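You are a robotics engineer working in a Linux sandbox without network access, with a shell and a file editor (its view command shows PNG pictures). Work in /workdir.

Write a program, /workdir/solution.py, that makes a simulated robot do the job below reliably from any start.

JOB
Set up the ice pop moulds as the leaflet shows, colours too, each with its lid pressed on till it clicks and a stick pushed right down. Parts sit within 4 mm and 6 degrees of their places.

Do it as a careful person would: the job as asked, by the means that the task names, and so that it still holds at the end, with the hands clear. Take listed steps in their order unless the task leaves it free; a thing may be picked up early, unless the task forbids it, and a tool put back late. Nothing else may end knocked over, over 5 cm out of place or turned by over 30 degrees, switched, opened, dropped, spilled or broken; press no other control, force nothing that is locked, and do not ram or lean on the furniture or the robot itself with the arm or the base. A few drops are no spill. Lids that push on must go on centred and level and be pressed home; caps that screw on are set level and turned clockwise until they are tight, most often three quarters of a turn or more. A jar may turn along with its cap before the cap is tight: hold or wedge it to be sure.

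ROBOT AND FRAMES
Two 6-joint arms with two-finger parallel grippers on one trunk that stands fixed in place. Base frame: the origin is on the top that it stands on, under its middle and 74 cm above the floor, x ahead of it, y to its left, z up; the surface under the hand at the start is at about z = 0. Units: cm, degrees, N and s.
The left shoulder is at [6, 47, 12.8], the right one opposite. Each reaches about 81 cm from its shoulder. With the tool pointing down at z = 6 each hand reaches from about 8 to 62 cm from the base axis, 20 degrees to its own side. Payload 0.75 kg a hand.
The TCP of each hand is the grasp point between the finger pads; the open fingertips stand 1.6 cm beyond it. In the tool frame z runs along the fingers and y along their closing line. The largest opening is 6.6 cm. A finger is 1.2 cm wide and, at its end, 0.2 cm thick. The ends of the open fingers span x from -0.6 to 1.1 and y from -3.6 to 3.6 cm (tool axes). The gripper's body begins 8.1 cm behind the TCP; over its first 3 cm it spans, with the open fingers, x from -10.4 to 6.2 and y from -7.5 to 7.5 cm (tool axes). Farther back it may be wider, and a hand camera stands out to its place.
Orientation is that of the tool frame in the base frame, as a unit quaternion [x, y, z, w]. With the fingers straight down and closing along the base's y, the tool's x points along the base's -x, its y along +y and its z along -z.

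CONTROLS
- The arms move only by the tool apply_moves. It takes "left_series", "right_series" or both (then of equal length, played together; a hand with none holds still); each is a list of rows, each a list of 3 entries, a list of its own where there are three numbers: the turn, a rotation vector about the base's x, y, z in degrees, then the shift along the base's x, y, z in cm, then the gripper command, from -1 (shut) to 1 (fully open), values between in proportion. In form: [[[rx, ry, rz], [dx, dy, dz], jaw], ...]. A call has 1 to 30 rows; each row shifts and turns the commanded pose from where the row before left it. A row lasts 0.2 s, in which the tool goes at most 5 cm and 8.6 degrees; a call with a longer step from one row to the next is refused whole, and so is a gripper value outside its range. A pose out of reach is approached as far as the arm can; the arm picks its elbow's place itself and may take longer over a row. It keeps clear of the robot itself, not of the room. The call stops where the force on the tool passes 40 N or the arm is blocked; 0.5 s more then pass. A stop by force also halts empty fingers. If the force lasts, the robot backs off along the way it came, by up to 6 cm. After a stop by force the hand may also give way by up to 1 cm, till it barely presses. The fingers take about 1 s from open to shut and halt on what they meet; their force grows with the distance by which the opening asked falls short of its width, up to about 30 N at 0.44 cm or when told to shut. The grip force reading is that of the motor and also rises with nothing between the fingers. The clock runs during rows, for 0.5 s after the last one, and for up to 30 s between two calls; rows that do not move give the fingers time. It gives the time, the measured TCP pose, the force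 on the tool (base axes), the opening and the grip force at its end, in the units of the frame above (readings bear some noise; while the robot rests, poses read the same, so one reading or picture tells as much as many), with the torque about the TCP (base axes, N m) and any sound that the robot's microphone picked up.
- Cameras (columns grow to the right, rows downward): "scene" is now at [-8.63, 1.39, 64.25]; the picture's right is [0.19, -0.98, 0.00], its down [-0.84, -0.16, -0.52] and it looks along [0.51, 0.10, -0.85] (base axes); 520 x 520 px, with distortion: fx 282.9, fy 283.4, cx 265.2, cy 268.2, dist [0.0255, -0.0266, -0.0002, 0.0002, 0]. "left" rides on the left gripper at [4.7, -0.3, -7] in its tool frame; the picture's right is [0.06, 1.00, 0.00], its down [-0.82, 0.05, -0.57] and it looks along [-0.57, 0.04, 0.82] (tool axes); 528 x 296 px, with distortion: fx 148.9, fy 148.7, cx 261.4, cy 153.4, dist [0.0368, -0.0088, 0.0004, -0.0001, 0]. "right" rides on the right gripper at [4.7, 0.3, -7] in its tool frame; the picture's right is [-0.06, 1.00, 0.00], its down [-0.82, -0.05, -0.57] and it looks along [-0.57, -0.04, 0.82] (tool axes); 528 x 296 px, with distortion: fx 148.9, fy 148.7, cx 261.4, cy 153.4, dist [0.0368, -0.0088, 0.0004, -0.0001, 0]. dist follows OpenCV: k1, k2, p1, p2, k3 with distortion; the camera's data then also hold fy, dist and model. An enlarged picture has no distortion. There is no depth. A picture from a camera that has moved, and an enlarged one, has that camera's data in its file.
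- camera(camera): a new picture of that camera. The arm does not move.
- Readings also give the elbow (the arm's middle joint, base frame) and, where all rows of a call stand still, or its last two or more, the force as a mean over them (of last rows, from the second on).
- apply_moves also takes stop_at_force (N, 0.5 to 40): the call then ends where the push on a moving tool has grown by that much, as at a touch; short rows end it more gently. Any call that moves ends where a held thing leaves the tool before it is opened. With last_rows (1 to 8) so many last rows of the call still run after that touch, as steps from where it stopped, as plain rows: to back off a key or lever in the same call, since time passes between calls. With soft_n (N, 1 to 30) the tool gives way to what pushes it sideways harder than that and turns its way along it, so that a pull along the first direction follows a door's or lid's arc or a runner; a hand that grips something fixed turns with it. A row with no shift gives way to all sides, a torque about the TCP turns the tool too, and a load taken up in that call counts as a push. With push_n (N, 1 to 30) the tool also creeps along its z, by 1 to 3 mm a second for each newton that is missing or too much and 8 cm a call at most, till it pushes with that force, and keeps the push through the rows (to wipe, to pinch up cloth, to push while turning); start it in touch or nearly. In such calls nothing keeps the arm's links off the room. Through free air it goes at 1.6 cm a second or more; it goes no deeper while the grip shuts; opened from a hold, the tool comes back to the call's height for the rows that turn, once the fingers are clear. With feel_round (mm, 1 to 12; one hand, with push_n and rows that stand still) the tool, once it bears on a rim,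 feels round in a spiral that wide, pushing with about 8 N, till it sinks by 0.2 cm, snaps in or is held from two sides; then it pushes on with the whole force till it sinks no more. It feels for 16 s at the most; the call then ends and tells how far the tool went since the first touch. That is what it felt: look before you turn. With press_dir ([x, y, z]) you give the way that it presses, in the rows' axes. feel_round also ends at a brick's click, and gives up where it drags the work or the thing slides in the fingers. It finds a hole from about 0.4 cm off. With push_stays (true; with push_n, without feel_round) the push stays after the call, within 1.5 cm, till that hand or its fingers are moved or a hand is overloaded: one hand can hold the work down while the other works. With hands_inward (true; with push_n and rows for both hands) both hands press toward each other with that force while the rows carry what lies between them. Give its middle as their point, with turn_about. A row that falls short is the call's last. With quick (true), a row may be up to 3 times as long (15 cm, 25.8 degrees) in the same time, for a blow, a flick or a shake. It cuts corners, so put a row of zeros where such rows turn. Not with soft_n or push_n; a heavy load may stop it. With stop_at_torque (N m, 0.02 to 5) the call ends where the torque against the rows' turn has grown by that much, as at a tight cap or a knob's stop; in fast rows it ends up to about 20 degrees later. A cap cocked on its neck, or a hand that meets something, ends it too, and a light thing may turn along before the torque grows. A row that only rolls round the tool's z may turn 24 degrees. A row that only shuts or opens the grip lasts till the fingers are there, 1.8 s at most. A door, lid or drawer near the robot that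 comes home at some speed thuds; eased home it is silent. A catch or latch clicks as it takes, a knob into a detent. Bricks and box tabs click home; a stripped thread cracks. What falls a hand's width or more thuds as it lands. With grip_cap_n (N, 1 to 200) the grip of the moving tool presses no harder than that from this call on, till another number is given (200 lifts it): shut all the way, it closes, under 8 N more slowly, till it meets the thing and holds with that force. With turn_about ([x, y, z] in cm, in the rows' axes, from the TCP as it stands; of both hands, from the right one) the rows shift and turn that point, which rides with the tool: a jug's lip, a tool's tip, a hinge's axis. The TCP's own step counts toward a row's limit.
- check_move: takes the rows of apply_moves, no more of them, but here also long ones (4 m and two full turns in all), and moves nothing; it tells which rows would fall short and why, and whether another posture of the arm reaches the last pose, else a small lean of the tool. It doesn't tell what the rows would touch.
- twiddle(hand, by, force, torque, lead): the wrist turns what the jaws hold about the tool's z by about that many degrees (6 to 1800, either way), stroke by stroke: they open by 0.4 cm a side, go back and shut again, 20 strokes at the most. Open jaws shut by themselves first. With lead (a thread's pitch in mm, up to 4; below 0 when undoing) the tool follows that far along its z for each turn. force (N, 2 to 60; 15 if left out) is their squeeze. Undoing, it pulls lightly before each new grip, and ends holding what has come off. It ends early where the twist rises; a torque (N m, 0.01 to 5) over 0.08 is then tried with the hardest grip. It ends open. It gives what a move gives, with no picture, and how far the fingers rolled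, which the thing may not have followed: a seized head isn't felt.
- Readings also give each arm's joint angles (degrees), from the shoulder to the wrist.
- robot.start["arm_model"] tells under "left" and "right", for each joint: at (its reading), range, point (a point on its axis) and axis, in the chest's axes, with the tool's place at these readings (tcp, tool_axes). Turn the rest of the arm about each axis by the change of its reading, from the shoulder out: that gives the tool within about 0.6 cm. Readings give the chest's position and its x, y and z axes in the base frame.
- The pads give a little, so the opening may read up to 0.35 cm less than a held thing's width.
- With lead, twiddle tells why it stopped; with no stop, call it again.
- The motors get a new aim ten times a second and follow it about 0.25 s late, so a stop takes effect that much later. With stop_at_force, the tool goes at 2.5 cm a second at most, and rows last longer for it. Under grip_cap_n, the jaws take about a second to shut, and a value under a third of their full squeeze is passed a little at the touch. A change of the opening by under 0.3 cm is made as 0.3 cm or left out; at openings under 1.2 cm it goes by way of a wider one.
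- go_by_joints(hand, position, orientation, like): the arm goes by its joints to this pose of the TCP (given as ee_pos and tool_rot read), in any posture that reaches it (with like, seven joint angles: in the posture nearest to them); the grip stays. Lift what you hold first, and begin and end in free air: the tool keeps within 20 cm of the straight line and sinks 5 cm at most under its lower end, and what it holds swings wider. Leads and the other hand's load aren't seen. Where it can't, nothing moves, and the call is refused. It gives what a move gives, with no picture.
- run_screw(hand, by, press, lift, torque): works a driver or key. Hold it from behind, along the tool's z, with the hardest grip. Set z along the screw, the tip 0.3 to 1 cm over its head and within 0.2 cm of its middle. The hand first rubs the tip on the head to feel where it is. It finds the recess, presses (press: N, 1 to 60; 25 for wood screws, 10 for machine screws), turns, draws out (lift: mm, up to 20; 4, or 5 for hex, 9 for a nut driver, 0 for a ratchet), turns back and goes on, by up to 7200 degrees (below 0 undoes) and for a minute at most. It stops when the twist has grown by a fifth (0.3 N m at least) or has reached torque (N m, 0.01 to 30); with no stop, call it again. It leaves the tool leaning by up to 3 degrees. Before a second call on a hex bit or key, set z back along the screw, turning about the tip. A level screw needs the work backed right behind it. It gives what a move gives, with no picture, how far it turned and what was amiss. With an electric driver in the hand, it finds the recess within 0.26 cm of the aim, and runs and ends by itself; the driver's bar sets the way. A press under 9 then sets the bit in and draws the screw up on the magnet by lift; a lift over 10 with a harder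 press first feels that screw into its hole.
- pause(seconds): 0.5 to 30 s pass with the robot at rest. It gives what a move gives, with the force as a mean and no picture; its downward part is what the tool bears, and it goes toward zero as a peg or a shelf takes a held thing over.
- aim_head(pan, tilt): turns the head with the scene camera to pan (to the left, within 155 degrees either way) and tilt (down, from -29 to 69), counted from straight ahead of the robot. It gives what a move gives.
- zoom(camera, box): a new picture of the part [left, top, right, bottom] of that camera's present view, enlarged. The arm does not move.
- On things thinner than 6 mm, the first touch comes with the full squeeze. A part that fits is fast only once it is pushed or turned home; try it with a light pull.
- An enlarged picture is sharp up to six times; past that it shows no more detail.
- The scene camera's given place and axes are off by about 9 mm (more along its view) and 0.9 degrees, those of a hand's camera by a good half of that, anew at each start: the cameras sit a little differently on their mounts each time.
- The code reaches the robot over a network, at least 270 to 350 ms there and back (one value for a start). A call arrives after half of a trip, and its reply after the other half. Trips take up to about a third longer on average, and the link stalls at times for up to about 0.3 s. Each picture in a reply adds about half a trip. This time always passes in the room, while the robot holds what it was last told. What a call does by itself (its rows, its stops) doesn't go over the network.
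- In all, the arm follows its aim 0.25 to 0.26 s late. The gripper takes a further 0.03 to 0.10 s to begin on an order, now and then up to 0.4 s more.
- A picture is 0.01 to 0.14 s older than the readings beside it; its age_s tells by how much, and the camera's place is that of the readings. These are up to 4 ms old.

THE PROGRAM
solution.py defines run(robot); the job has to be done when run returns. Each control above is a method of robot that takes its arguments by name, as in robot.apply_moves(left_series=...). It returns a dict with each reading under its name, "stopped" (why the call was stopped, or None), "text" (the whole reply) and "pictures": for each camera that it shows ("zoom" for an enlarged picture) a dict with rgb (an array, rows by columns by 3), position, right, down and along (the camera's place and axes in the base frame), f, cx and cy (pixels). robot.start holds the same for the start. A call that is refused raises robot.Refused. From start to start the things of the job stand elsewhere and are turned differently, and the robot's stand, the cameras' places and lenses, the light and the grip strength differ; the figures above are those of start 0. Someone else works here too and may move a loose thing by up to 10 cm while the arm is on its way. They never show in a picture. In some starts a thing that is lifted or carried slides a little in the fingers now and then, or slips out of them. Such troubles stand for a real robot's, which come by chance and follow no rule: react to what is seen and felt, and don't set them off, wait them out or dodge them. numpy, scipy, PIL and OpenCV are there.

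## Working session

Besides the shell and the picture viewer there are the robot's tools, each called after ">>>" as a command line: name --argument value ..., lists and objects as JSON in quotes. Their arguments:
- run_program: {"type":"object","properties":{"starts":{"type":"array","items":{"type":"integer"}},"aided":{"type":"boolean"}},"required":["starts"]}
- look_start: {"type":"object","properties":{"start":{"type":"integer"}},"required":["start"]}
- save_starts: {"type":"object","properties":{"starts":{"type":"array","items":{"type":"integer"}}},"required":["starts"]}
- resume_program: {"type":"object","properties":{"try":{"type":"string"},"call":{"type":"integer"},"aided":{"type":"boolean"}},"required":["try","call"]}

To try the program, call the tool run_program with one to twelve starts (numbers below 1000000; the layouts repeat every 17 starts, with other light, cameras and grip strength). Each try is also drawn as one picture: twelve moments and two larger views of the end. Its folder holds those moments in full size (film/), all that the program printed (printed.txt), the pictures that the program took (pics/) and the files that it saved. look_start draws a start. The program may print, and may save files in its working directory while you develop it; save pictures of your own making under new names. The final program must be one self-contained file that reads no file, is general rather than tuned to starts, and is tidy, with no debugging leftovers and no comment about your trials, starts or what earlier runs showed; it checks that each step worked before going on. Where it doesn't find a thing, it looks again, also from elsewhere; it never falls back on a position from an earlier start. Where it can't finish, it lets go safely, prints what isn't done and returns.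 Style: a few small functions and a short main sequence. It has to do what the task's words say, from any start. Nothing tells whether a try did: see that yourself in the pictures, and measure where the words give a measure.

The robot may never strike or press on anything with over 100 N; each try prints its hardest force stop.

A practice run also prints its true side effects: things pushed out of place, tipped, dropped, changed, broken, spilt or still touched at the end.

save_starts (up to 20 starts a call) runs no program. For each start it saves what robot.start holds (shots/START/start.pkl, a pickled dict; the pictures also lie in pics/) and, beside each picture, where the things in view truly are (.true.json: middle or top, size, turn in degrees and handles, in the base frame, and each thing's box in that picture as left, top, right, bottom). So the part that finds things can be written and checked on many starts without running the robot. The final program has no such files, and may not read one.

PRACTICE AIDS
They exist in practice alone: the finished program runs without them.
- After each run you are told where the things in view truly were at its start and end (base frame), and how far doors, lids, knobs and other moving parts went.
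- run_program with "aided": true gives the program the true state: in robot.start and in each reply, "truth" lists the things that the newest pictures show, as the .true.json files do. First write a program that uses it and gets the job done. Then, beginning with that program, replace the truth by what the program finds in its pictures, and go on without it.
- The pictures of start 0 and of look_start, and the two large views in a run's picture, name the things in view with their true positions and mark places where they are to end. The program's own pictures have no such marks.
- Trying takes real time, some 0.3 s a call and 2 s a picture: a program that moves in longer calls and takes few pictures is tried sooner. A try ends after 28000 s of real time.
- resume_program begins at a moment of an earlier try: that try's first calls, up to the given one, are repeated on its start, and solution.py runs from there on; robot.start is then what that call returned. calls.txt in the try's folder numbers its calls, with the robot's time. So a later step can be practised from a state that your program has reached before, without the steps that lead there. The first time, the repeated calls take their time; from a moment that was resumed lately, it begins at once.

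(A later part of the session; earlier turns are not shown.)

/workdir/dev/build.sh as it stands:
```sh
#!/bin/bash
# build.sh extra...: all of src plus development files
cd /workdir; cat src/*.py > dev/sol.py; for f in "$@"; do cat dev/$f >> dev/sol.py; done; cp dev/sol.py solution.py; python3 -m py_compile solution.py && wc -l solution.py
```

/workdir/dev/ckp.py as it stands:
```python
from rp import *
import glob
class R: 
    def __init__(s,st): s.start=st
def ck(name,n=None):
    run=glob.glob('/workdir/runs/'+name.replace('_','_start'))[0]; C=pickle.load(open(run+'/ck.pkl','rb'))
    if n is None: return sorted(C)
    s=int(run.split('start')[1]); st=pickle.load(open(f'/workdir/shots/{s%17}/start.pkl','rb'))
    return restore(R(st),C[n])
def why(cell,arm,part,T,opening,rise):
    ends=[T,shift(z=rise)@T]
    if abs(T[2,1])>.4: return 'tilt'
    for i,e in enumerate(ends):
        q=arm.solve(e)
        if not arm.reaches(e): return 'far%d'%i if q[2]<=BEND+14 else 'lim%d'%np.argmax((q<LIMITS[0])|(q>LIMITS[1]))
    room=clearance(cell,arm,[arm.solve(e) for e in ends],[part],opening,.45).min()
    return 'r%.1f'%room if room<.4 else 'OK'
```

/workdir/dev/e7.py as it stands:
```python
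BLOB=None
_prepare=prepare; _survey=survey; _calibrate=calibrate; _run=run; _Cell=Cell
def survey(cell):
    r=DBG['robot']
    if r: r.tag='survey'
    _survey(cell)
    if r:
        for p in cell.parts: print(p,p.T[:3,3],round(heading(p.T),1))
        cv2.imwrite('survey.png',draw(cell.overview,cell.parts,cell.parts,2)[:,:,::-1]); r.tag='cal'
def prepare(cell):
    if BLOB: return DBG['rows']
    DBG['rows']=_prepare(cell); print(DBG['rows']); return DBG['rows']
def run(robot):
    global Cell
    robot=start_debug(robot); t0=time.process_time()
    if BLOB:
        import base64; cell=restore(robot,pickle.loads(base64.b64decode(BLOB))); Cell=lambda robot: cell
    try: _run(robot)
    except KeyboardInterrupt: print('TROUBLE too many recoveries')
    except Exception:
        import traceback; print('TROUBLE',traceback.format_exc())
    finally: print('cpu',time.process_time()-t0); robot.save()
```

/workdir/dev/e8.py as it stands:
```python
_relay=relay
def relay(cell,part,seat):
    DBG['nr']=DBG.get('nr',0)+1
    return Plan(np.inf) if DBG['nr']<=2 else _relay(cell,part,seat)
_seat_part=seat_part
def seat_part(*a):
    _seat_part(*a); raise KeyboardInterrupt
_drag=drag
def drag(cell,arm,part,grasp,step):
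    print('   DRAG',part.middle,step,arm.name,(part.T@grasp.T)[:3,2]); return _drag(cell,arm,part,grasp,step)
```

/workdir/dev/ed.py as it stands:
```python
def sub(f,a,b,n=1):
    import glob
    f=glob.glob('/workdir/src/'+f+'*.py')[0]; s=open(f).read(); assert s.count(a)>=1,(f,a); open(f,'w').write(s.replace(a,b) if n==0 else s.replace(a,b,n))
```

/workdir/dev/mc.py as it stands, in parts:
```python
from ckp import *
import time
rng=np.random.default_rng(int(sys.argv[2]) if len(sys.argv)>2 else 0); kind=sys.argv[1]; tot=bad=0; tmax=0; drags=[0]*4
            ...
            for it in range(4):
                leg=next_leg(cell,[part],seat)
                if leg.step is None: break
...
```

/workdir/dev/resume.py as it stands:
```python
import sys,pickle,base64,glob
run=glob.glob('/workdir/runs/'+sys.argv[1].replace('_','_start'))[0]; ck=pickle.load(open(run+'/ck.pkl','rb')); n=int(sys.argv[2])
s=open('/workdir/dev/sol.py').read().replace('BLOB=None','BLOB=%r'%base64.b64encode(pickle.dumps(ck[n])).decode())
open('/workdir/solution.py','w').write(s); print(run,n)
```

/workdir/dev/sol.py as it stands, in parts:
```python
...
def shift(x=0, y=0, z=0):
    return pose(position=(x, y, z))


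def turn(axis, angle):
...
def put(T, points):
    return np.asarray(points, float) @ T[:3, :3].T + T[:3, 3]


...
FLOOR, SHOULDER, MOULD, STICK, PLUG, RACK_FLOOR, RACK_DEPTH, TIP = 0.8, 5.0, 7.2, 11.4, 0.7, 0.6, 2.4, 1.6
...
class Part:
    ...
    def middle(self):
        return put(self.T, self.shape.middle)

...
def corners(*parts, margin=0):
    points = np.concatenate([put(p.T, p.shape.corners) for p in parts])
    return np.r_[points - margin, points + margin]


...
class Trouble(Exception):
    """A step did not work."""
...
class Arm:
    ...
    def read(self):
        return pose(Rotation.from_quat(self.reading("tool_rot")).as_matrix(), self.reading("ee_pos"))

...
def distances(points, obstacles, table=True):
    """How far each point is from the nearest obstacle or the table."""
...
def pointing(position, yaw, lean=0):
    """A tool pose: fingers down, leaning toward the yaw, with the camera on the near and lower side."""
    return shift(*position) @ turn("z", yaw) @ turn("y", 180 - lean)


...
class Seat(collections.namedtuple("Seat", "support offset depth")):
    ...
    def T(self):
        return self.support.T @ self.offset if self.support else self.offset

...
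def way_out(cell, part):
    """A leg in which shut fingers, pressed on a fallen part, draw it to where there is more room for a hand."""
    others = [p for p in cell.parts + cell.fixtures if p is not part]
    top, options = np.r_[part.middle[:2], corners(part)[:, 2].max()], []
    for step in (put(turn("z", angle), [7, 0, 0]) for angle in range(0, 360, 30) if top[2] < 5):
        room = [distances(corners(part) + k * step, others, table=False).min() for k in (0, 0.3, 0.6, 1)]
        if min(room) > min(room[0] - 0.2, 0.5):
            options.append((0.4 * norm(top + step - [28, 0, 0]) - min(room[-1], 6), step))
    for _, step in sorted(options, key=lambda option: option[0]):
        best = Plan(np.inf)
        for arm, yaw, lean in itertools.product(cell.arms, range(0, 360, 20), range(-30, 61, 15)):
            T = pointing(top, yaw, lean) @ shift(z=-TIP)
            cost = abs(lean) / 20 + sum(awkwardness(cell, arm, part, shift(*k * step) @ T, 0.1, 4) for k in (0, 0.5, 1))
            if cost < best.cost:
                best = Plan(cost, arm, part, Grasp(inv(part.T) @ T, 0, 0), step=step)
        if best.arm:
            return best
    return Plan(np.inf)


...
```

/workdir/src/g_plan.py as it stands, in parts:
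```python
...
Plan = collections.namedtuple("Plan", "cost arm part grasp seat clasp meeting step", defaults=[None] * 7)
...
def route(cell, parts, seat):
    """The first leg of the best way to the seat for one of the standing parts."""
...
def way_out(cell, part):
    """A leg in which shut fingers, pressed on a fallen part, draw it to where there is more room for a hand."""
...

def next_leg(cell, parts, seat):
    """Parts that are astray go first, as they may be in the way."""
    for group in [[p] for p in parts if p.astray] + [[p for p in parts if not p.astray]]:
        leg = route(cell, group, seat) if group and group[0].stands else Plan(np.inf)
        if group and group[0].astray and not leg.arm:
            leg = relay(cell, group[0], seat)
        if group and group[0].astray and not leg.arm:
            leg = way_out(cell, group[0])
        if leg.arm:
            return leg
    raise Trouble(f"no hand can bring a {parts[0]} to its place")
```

```bash
cd /workdir; grep -v "still there" runs/028_start244/dbg.txt | cut -c1-200 | head -60
```

```text
CARRY wood stick c 0 t 1109.6
plan wood stick right 0.18 0 0 None
   DRAG [ 15.17 -12.16   0.42] [6.06 3.5  0.  ] right [ 0.  0. -1.]
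   fit#1 c2 stickx1 ok 0.97 n 195 tries 1 [ 0.16  0.02 -0.46 -0.49  2.41  0.31]
   fit#2 c4 stickx1 ok 0.99 n 199 tries 1 [ 0.02 -0.01 -0.11  0.01  0.76  0.15]
Trying again: the wood stick lay where no hand could get round it.
   group blue holder [-0.01 -0.14  0.01  0.03 -0.06  0.27]
   made out wood stick 486 0.99 [ 15.13 -12.22   0.32] [-0.36  0.93 -0.  ] 0
   MADE 1 c 36 (array([ 15.13, -12.22,   0.32]), array([ 0.36, -0.93,  0.  ]), -159, True, 0) cpu 8.4
   TRUTH ice pop stick [15.3, -12.3, 0.1] -159.0 90
   stock {'leaflet': 1, 'stand': 1, 'rack': 1, 'holder': 1, 'mould': 6, 'lid': 6, 'stick': 6} missing []
CARRY wood stick c 36 t 1170.3
plan wood stick right 0.91 0 0 None
   DRAG [ 15.13 -12.22   0.32] [6.06 3.5  0.  ] right [-0.  0. -1.]
   fit#3 c38 stickx1 ok 0.98 n 192 tries 1 [ 0.12  0.09 -0.44 -0.22  1.7   0.22]
   fit#4 c40 stickx1 ok 0.99 n 188 tries 1 [ 0.   -0.04 -0.09  0.07  0.46  0.1 ]
Trying again: the wood stick lay where no hand could get round it.
   group blue holder [-0.01 -0.14  0.01  0.03 -0.06  0.27]
   made out wood stick 485 0.99 [ 15.2  -12.1    0.32] [-0.36  0.93  0.  ] 0
   MADE 2 c 73 (array([ 15.2 , -12.1 ,   0.32]), array([-0.36,  0.93,  0.  ]), -159, True, 0) cpu 7.8
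   TRUTH ice pop stick [15.4, -12.3, 0.1] -159.0 90
   stock {'leaflet': 1, 'stand': 1, 'rack': 1, 'holder': 1, 'mould': 6, 'lid': 6, 'stick': 6} missing []
CARRY wood stick c 73 t 1241.0
plan wood stick left 0 0.2 0.0 white lid
   clasp 1.0 1.267097376556059e-05 [ 50.3    8.95  85.58  35.67  51.52 -50.31] [  48.38    5.09   85.49   35.7    55.63 -145.61]
   fit#5 c75 stickx1 ok 1.00 n 199 tries 1 [ 0.    0.01 -0.15 -0.6  -0.28  0.  ]
   fit#6 c77 stickx1 ok 1.00 n 216 tries 1 [-0.03  0.   -0.03 -0.1  -0.05 -0.02]
   !! c 80 stopped in row 3 (right hand): the force on the tool changed by as much as was asked; the commanded pose now l None
   width 0.88 [-0.4 -0.3  1.4] [-0.15 -0.03  0.04 -0.18 -0.07  0.13]
   fit#7 c85 stickx1 ok 0.81 n 162 tries 1 [ 0.07  0.    0.04  0.02 -0.74  0.03]
   fit#8 c88 stickx1 ok 0.84 n 126 tries 1 [ 0.19 -0.04 -0.15  0.18 -0.92 -0.17]
   fit#9 c90 stickx1 ok 0.93 n 162 tries 1 [-0.01 -0.    0.01 -0.05 -0.04  0.15]
   width 0.08 [ 1.5 -1.3 -0.2] [ 0.02  0.03  0.03 -0.09  0.14  0.23]
   fit#10 c106 standx15 ok 0.96 n 438 tries 1 [ 0.07 -0.12 -0.04  0.1   0.04  0.22]
   fit#11 c106 lidx1 ok 1.00 n 102 tries 1 [-0.01 -0.03  0.    0.   -0.01  0.26]
   fit#12 c107 lidx1 ok 0.99 n 105 tries 1 [-0.06 -0.02  0.   -0.   -0.    0.  ]
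   side 0.98 150
   fit#13 c107 stickx1 ok 0.94 n 257 tries 1 [ 0.1   0.05 -0.25  0.21 -0.3  -0.44]
   fit#14 c109 standx15 ok 0.96 n 466 tries 1 [-0.01  0.01 -0.06  0.04  0.02  0.04]
   fit#15 c109 lidx1 ok 1.00 n 104 tries 1 [-0.01 -0.01  0.    0.   -0.01  0.09]
   fit#16 c110 lidx1 ok 0.99 n 101 tries 1 [-0.   -0.04  0.   -0.   -0.    0.  ]
   side 0.98 146
   fit#17 c110 stickx1 ok 0.94 n 259 tries 1 [ 0.01  0.05 -0.04  0.13  0.15 -0.54]
   over [-0.03  0.04  8.95 -0.39  0.09  0.26]
   down 6.9 True [-0.06  0.22  6.78  0.18  0.2   0.08] [-0.1 -1.2  1.5]
   down 6.299999999999999 True [-0.01  0.14  6.34 -0.02  0.05  0.09] [0.8 0.4 1.9]
   down 4.3 True [ 0.06  0.14  4.3   0.33 -0.24 -0.18] [ 0.  -0.1  1.8]
   down 2.3 True [-0.   -0.12  2.34 -0.03 -0.16 -0.05] [-0.8  0.4  1.7]
   down 0.3 True [-0.03  0.07  0.26  0.12 -0.07 -0.08] [-0.4 -1.1  1.5]
   home [-0.05  0.25 -0.02  0.17  0.04  0.05]
   fit#18 c122 standx15 ok 0.81 n 446 tries 1 [ 0.01  0.06 -0.04 -0.19 -0.01  0.01]
   fit#19 c122 stickx1 ok 0.95 n 35 tries 1 [ 0.01  0.02 -0.15  0.12 -0.1  -0.5 ]
   inspect True [ 0.01  0.02 -0.15  0.12 -0.1  -0.5 ]
Not done: 4 of 6 sticks.
TROUBLE too many recoveries
cpu 22.160742438
```

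```bash
cd /workdir/dev; cat mvs.py; python3 mvs.py 028_244 3 17; python3 mvs.py 027_247 5 13
```

```text
import pickle,sys,glob,numpy as np
np.set_printoptions(precision=2,suppress=True,linewidth=200)
run=glob.glob('/workdir/runs/'+sys.argv[1].replace('_','_start'))[0]
for m in pickle.load(open(run+'/moves.pkl','rb')):
    if int(sys.argv[2])<=m['n']<=int(sys.argv[3]): print(m['n'],m['arm'],m['opt'],m['rows'],m['sum'],'->',np.array(m['ee_pos']),m['force'],m['grip_width'],m['joint angles'],(m['stopped'] or '')[:60],m['heard'] or '')
3 right {} 2 [ 2.2  -0.18 -2.07] -> [ 11.84 -10.88   4.81] [-0.8, -0.9, 1.5] 0.0 [78.9, 10.2, 0.0, 113.2, 4.2, 55.8, -0.4]  
5 right {} 4 [ 3.59 -0.47  0.35] -> [ 15.22 -11.56   4.92] [-0.9, -3.4, 0.4] 0.0 [73.2, 10.6, 0.0, 112.4, 4.9, 56.9, -7.2]  
6 right {'stop_at_force': 6} 5 [-0.16 -0.28 -2.71] -> [ 15.29 -11.56   2.62] [0.4, 0.7, 1.6] 0.0 [73.1, 13.1, 0.0, 114.1, 5.1, 52.6, -7.5]  
7 right {} 1 [-0.28 -0.02 -0.89] -> [ 15.26 -11.55   1.93] [1.1, -0.8, 6.8] 0.0 [73.1, 13.9, 0.0, 114.5, 5.2, 51.3, -7.1]  
8 right {} 1 [-0.04 -0.09 -0.21] -> [ 15.26 -11.55   1.92] [-0.2, -3.3, 9.0] 0.0 [73.1, 13.9, 0.0, 114.5, 5.3, 51.3, -7.1]  
9 right {} 1 [-0.07 -0.08 -0.19] -> [ 15.26 -11.54   1.92] [0.0, -2.8, 13.1] 0.0 [73.1, 13.9, 0.0, 114.5, 5.3, 51.3, -7.1]  
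10 right {} 1 [-0.07 -0.09 -0.19] -> [ 15.26 -11.54   1.92] [0.2, -3.0, 16.6] 0.0 [73.2, 13.8, 0.0, 114.7, 5.2, 51.0, -7.1]  
11 right {} 1 [-0.08 -0.01 -0.12] -> [ 15.25 -11.53   1.91] [1.2, -3.1, 16.9] 0.0 [73.3, 13.8, 0.0, 114.7, 5.0, 51.0, -7.1]  
12 right {'push_n': 3, 'press_dir': [0, 0, -1]} 6 [0 0 0] -> [ 15.02 -11.87   1.92] [0.4, -1.8, 5.1] 0.0 [73.4, 13.8, 0.0, 114.7, 5.0, 52.1, -7.1]  
13 right {'push_n': 3, 'press_dir': [0, 0, -1]} 18 [6.56 3.61 0.34] -> [20.94 -8.51  1.73] [-0.8, -2.4, 0.0] 0.0 [67.0, 22.0, 0.0, 101.9, 4.5, 57.4, -13.0]  
14 right {'push_n': 1, 'press_dir': [0, 0, -1]} 9 [0 0 0] -> [20.96 -8.48  1.72] [-3.3, -3.6, 3.1] 0.0 [66.9, 22.1, 0.0, 101.8, 4.5, 57.4, -13.1]  
15 right {} 5 [-0.01  0.04  3.56] -> [20.95 -8.64  4.26] [-0.2, 0.2, -2.1] 0.0 [66.9, 19.6, 0.0, 100.2, 4.2, 61.8, -13.1]  
5 left {} 4 [ 0.12 -3.52  0.55] -> [30.09 27.95  7.38] [-2.2, 1.8, -0.1] 0.06 [39.2, -2.8, 0.0, 124.5, -1.6, 56.4, 37.6]  
6 left {} 1 [ 0.37 -0.02  0.19] -> [30.35 27.77  7.54] [-2.7, 2.5, -1.0] 0.06 [39.2, -2.4, 0.0, 123.6, -1.6, 56.8, 38.0]  
7 left {'stop_at_force': 6} 5 [-0.22  0.14 -2.71] -> [30.55 27.53  5.25] [0.1, -1.2, 1.0] 0.06 [39.2, 0.4, 0.0, 125.4, -1.5, 51.9, 38.0]  
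8 left {} 1 [-0.23  0.2  -0.9 ] -> [30.26 27.74  4.38] [0.3, -0.9, 1.4] 0.06 [39.2, 0.9, 0.0, 126.8, -1.5, 49.9, 38.0]  
9 left {'push_n': 3, 'press_dir': [0, 0, -1]} 6 [0 0 0] -> [30.35 27.8   4.07] [-1.0, -0.3, 10.3] 0.09 [39.2, 1.4, 0.0, 127.0, -1.8, 49.3, 37.9]  
10 left {'push_n': 3, 'press_dir': [0, 0, -1]} 18 [ 7.3  -0.03  0.39] -> [37.05 27.86  4.07] [-4.0, 0.5, 3.5] 0.06 [32.3, 10.2, 0.0, 115.0, -1.5, 52.6, 30.8]  
11 left {'push_n': 1, 'press_dir': [0, 0, -1]} 9 [0 0 0] -> [37.18 27.85  4.04] [-2.1, 0.5, 0.7] 0.06 [32.2, 10.3, 0.0, 114.7, -1.5, 52.6, 30.8]  
12 left {} 5 [0.02 0.   3.5 ] -> [37.15 27.98  6.58] [0.0, -0.1, -1.7] 0.06 [32.1, 8.0, 0.0, 112.3, -1.5, 58.1, 30.6]  
```

```bash
cd /workdir/dev; cat > p.py <<'EOF'
from ed import *
sub('g_','''    top, options = np.r_[part.middle[:2], corners(part)[:, 2].max()], []
    for step in (put(turn("z", angle), [7, 0, 0]) for angle in range(0, 360, 30) if top[2] < 5):
        room = [distances(corners(part) + k * step, others, table=False).min() for k in (0, 0.3, 0.6, 1)]
        if min(room) > min(room[0] - 0.2, 0.5):
''','''    top, options = np.r_[part.middle[:2], corners(part)[:, 2].max()], []
    shoved = part.kind == "stick"  # it clings to the table, so the fingers start behind it
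    for step in (put(turn("z", angle), [7, 0, 0]) for angle in range(0, 360, 30) if top[2] < 5):
        room = [distances(corners(part) + k * step, others, table=False).min() for k in (0, 0.3, 0.6, 1)]
        if min(room) > min(room[0] - 0.2, 0.5) and shoved * abs(step @ part.T[:3, 2]) < 4:
''')
sub('g_','''            T = pointing(top, yaw, lean) @ shift(z=-TIP)
''','''            T = pointing(top - 0.25 * shoved * step, yaw, lean) @ shift(z=-TIP)
''')
EOF
python3 p.py; cd ..; dev/build.sh dbg.py e7.py; cd dev; sed 's/leg=next_leg(cell,\[part\],seat)$/leg=nl(cell,part,seat)/; s/^import time$/import time\ndef nl(cell,part,seat):\n    leg=relay(cell,part,seat)\n    if leg.arm: return leg\n    part.T=centred(part.at(part.T@turn("x",180)),part.middle).T\n    return next_leg(cell,[part],seat)/' mc.py > mc2.py; (python3 mc.py stick 0; python3 mc.py stick 1) > /tmp/a.txt 2>&1 & (python3 mc2.py stick 0;python3 mc2.py stick 1) > /tmp/b.txt 2>&1; wait; cat /tmp/a.txt; echo; cat /tmp/b.txt
```

```text
1886 solution.py
1  unreachable [6 free, can [], at [58. -4.] near 8.2]
6  unreachable [5 free, can [], at [54.  0.] near 0.7]
9  stick 0.3 ball 34 [5 free, can [], at [54.  1.] near 0.9] unreachable [2 free, can [], at [56. -1.] near 2.1]
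4 102 1.3895203169999988 [6, 0, 0, 0]
6  unreachable [6 free, can [], at [61. -8.] near 2.4]
14  stand -0.1 ball 22 [2 free, can [], at [33. -7.] near 0.5]
2 102 2.522564168999999 [1, 0, 0, 0]

6  rack -0.4 ball 21 [5 free, can [], at [54.  0.] near 0.7]
1 102 1.0535281460000014 [0, 0, 0, 0]
6  rack -0.6 ball 17 [6 free, can [], at [61. -8.] near 2.4]
14  stand -0.2 ball 9 [2 free, can [], at [33. -7.] near 0.5]
2 102 2.6201374559999984 [1, 0, 0, 0]
```

```bash
cd /workdir/dev; cat > p.py <<'EOF'
from ed import *
s=open('/workdir/src/g_plan.py').read()
i=s.index('def next_leg')
s=s[:i]+'''def rescue(cell, part, seat):
    """The first leg for a part that is astray."""
    leg = route(cell, [part], seat) if part.stands else Plan(np.inf)
    leg = leg if leg.arm else relay(cell, part, seat)
    if not leg.arm and part.kind == "stick" and not part.stands:  # its two ends are alike
        part.T = part.T @ shift(z=STICK) @ turn("x", 180)
        leg = relay(cell, part, seat)
    return leg if leg.arm else way_out(cell, part)


def next_leg(cell, parts, seat):
    """Parts that are astray go first, as they may be in the way."""
    standing = [p for p in parts if not p.astray]
    for leg in (rescue(cell, p, seat) for p in parts if p.astray):
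        if leg.arm:
            return leg
    leg = route(cell, standing, seat) if standing else Plan(np.inf)
    if not leg.arm:
        raise Trouble(f"no hand can bring a {parts[0]} to its place")
    return leg
'''
open('/workdir/src/g_plan.py','w').write(s)
EOF
python3 p.py; cd ..; sed -i 's/DBG\[.nr.\]<=2/DBG["nr"]<=2/' dev/e8.py; dev/build.sh dbg.py e7.py e8.py; python3 dev/resume.py 025_244 603
```

```text
1905 solution.py
/workdir/runs/025_start244 603
```

>>> resume_program --try "025_start244" --call 603 --aided true

```text
start 244: the program ran to its end; ended at 1272 s after 82 calls; force stops 0; side effects: none; picture: runs/029_start244/film.png
truly, at the start (base frame, cm): ice pop mould stand middle [29.9, 18.8, 3.1], turned -131.0 degrees; mould holder middle [57.4, 9.2, 1.2], turned -10.0 degrees; pink ice pop mould middle [18.1, 65.8, 3.6], turned 25.0 degrees; yellow ice pop mould middle [23.8, 42.0, 3.6], turned 97.0 degrees; green ice pop mould middle [30.6, 43.8, 3.6], turned 126.0 degrees; green ice pop mould middle [37.7, 44.3, 3.6], turned -162.0 degrees; pink ice pop mould middle [31.9, 50.4, 3.6], turned -83.0 degrees; yellow ice pop mould middle [39.6, 37.6, 3.6], turned -10.0 degrees; ice pop stick middle [51.8, -4.5, 6.3], turned -96.0 degrees; ice pop stick middle [51.7, -7.9, 6.3], turned -96.0 degrees; ice pop stick middle [51.3, -11.2, 6.3], turned -96.0 degrees; ice pop stick middle [50.7, -14.6, 6.3], turned -96.0 degrees; ice pop stick middle [50.6, -18.0, 6.3], turned -96.0 degrees; ice pop stick middle [50.2, -21.4, 6.3], turned -96.0 degrees; mould lid middle [14.7, -5.5, 1.1], turned -108.0 degrees; mould lid middle [20.8, -9.5, 1.1], turned -116.0 degrees
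truly, at the end (base frame, cm): ice pop mould stand middle [29.9, 18.8, 3.1], turned -131.0 degrees; mould holder middle [29.9, 18.8, 6.2], turned -131.0 degrees; pink ice pop mould middle [27.3, 21.2, 4.4], turned -131.0 degrees; yellow ice pop mould middle [22.8, 15.9, 4.4], turned 49.0 degrees; green ice pop mould middle [31.6, 26.2, 4.4], turned 49.0 degrees; green ice pop mould middle [27.9, 11.5, 4.4], turned -131.0 degrees; pink ice pop mould middle [36.9, 21.8, 4.4], turned -132.0 degrees; yellow ice pop mould middle [32.4, 16.7, 4.4], turned -131.0 degrees; ice pop stick middle [51.9, -4.5, 6.3], turned -98.0 degrees; ice pop stick middle [51.4, -7.9, 6.3], turned -98.0 degrees; ice pop stick middle [51.0, -11.3, 6.3], turned -98.0 degrees; ice pop stick middle [50.5, -14.6, 6.3], turned -98.0 degrees; ice pop stick middle [36.8, 21.7, 6.9], turned 48.0 degrees; ice pop stick middle [31.6, 26.2, 6.9], turned -131.0 degrees; mould lid middle [31.6, 26.2, 8.5], turned -131.0 degrees; mould lid middle [27.3, 21.2, 8.5], turned -131.0 degrees
c13 Trying again: the wood stick lay where no hand could get round it.
c82 Not done: 4 of 6 sticks.
c82 TROUBLE too many recoveries
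```

```bash
cd /workdir; grep -v -E "still there|down|side|standx|lidx" runs/029_start244/dbg.txt | cut -c1-200 | head -40; cd dev; python3 mvs.py 029_244 5 16
```

```text
CARRY wood stick c 0 t 1109.6
plan wood stick right 0.18 0 0 None
   DRAG [ 15.17 -12.16   0.42] [6.06 3.5  0.  ] right [ 0.  0. -1.]
   fit#1 c2 stickx1 ok 0.81 n 139 tries 1 [ 0.18  0.07 -0.44 -1.86  2.75 -0.25]
   fit#2 c4 stickx1 ok 0.79 n 135 tries 1 [ 0.   -0.01 -0.01 -0.75  1.   -0.16]
Trying again: the wood stick lay where no hand could get round it.
   group blue holder [-0.01 -0.15  0.01 -0.    0.    0.25]
   made out wood stick 467 0.98 [ 20.67 -10.53   0.28] [-0.01 -1.   -0.  ] 0
   MADE 1 c 33 (array([ 20.67, -10.53,   0.28]), array([0.01, 1.  , 0.  ]), 180, True, 0) cpu 8.3
   TRUTH ice pop stick [20.8, -10.7, 0.1] 180.0 90
   stock {'leaflet': 1, 'stand': 1, 'rack': 1, 'holder': 1, 'mould': 6, 'lid': 6, 'stick': 6} missing []
CARRY wood stick c 33 t 1168.1
plan wood stick left 0 0.2 0.0 white lid
   clasp 1.0 1.0730508295253571e-06 [ 50.3    8.95  85.58  35.67  51.52 -50.31] [  48.38    5.09   85.49   35.7    55.63 -145.61]
   fit#3 c35 stickx1 ok 1.00 n 189 tries 1 [-0.04  0.02 -0.13 -0.54 -0.01  0.01]
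   fit#4 c37 stickx1 ok 1.00 n 208 tries 1 [ 0.01  0.01 -0.02 -0.11 -0.01 -0.  ]
   !! c 42 stopped in row 2 (right hand): the force on the tool changed by as much as was asked; the commanded pose now l None
   width 0.88 [ 0.4 -0.4  0.5] [ 0.01 -0.01  0.01 -0.13 -0.11  0.16]
   fit#5 c47 stickx1 ok 0.79 n 159 tries 1 [ 0.07  0.    0.02  0.03 -0.7   0.04]
   fit#6 c50 stickx1 ok 0.85 n 123 tries 1 [ 0.12 -0.13  0.05  0.24 -0.47 -0.05]
   fit#7 c52 stickx1 ok 0.91 n 164 tries 1 [ 0.04 -0.04  0.04 -0.12 -0.17  0.24]
   width 0.08 [-1.8  3.4 -0.4] [-0.07  0.18  0.06 -0.23  0.08 -0.06]
   fit#11 c64 stickx1 ok 0.95 n 262 tries 1 [ 0.05  0.05 -0.39  0.16 -0.23 -0.46]
   fit#15 c67 stickx1 ok 0.95 n 263 tries 1 [ 0.    0.05 -0.04  0.16 -0.04 -0.49]
   over [ 0.07  0.11  8.85 -0.09 -0.12  0.23]
   home [-0.05  0.09  0.01  0.06  0.04 -0.08]
   fit#17 c80 stickx1 ok 0.99 n 38 tries 1 [ 0.    0.   -0.15  0.04 -0.06 -0.48]
   inspect True [ 0.    0.   -0.15  0.04 -0.06 -0.48]
Not done: 4 of 6 sticks.
TROUBLE too many recoveries
cpu 12.175228512
5 right {} 4 [ 1.39 -3.5   0.46] -> [ 13.95 -12.56   4.75] [0.8, 2.6, -0.6] 0.0 [74.5, 10.1, 0.0, 113.6, 5.3, 58.7, 55.2]  
6 right {} 1 [-0.09  0.45  0.47] -> [ 13.98 -12.7    4.9 ] [0.7, 0.7, -1.7] 0.0 [74.5, 9.8, 0.0, 113.7, 4.9, 59.0, 55.4]  
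7 right {} 1 [ 0.02  0.19 -0.37] -> [ 14.03 -12.48   5.03] [-0.2, -1.7, 0.5] 0.0 [74.5, 9.8, 0.0, 113.4, 4.9, 58.8, 55.4]  
8 right {'stop_at_force': 6} 6 [-0.27 -0.37 -2.75] -> [ 13.95 -12.36   2.83] [0.1, 0.0, 1.3] 0.0 [74.7, 12.0, 0.0, 115.2, 5.3, 54.1, 55.1]  
9 right {} 2 [-0.11 -0.24 -1.04] -> [ 13.79 -12.55   1.86] [1.5, -0.2, 0.5] 0.0 [74.9, 13.2, 0.0, 115.8, 5.3, 53.1, 55.1]  
10 right {'push_n': 3, 'press_dir': [0, 0, -1]} 6 [0 0 0] -> [ 13.76 -12.57   1.71] [1.8, 1.7, 3.0] 0.0 [74.9, 13.4, 0.0, 115.8, 5.3, 52.9, 55.2]  
11 right {'push_n': 3, 'press_dir': [0, 0, -1]} 18 [6.57 3.7  0.39] -> [19.31 -9.13  1.72] [-2.8, -3.4, 2.5] 0.0 [68.6, 21.1, 0.0, 103.5, 4.7, 58.3, 49.4]  
12 right {'push_n': 1, 'press_dir': [0, 0, -1]} 9 [0 0 0] -> [19.52 -9.1   1.75] [-2.9, -2.6, 1.8] 0.0 [68.5, 21.2, 0.0, 103.3, 4.6, 58.2, 49.4]  
13 right {} 5 [-0.01  0.04  3.54] -> [19.71 -9.35  4.26] [0.0, 1.4, -1.6] 0.0 [68.2, 18.7, 0.0, 101.6, 4.0, 63.0, 49.8]  
16 right {} 3 [0 0 0] -> [19.78 -9.25  4.45] [0.8, 2.1, -2.3] 1.4 [68.1, 18.5, 0.0, 101.5, 4.1, 62.9, 49.8]  
```

```bash
cd /workdir; cp -r src bak/src_030; dev/build.sh dbg.py e7.py
```

```text
1895 solution.py
```

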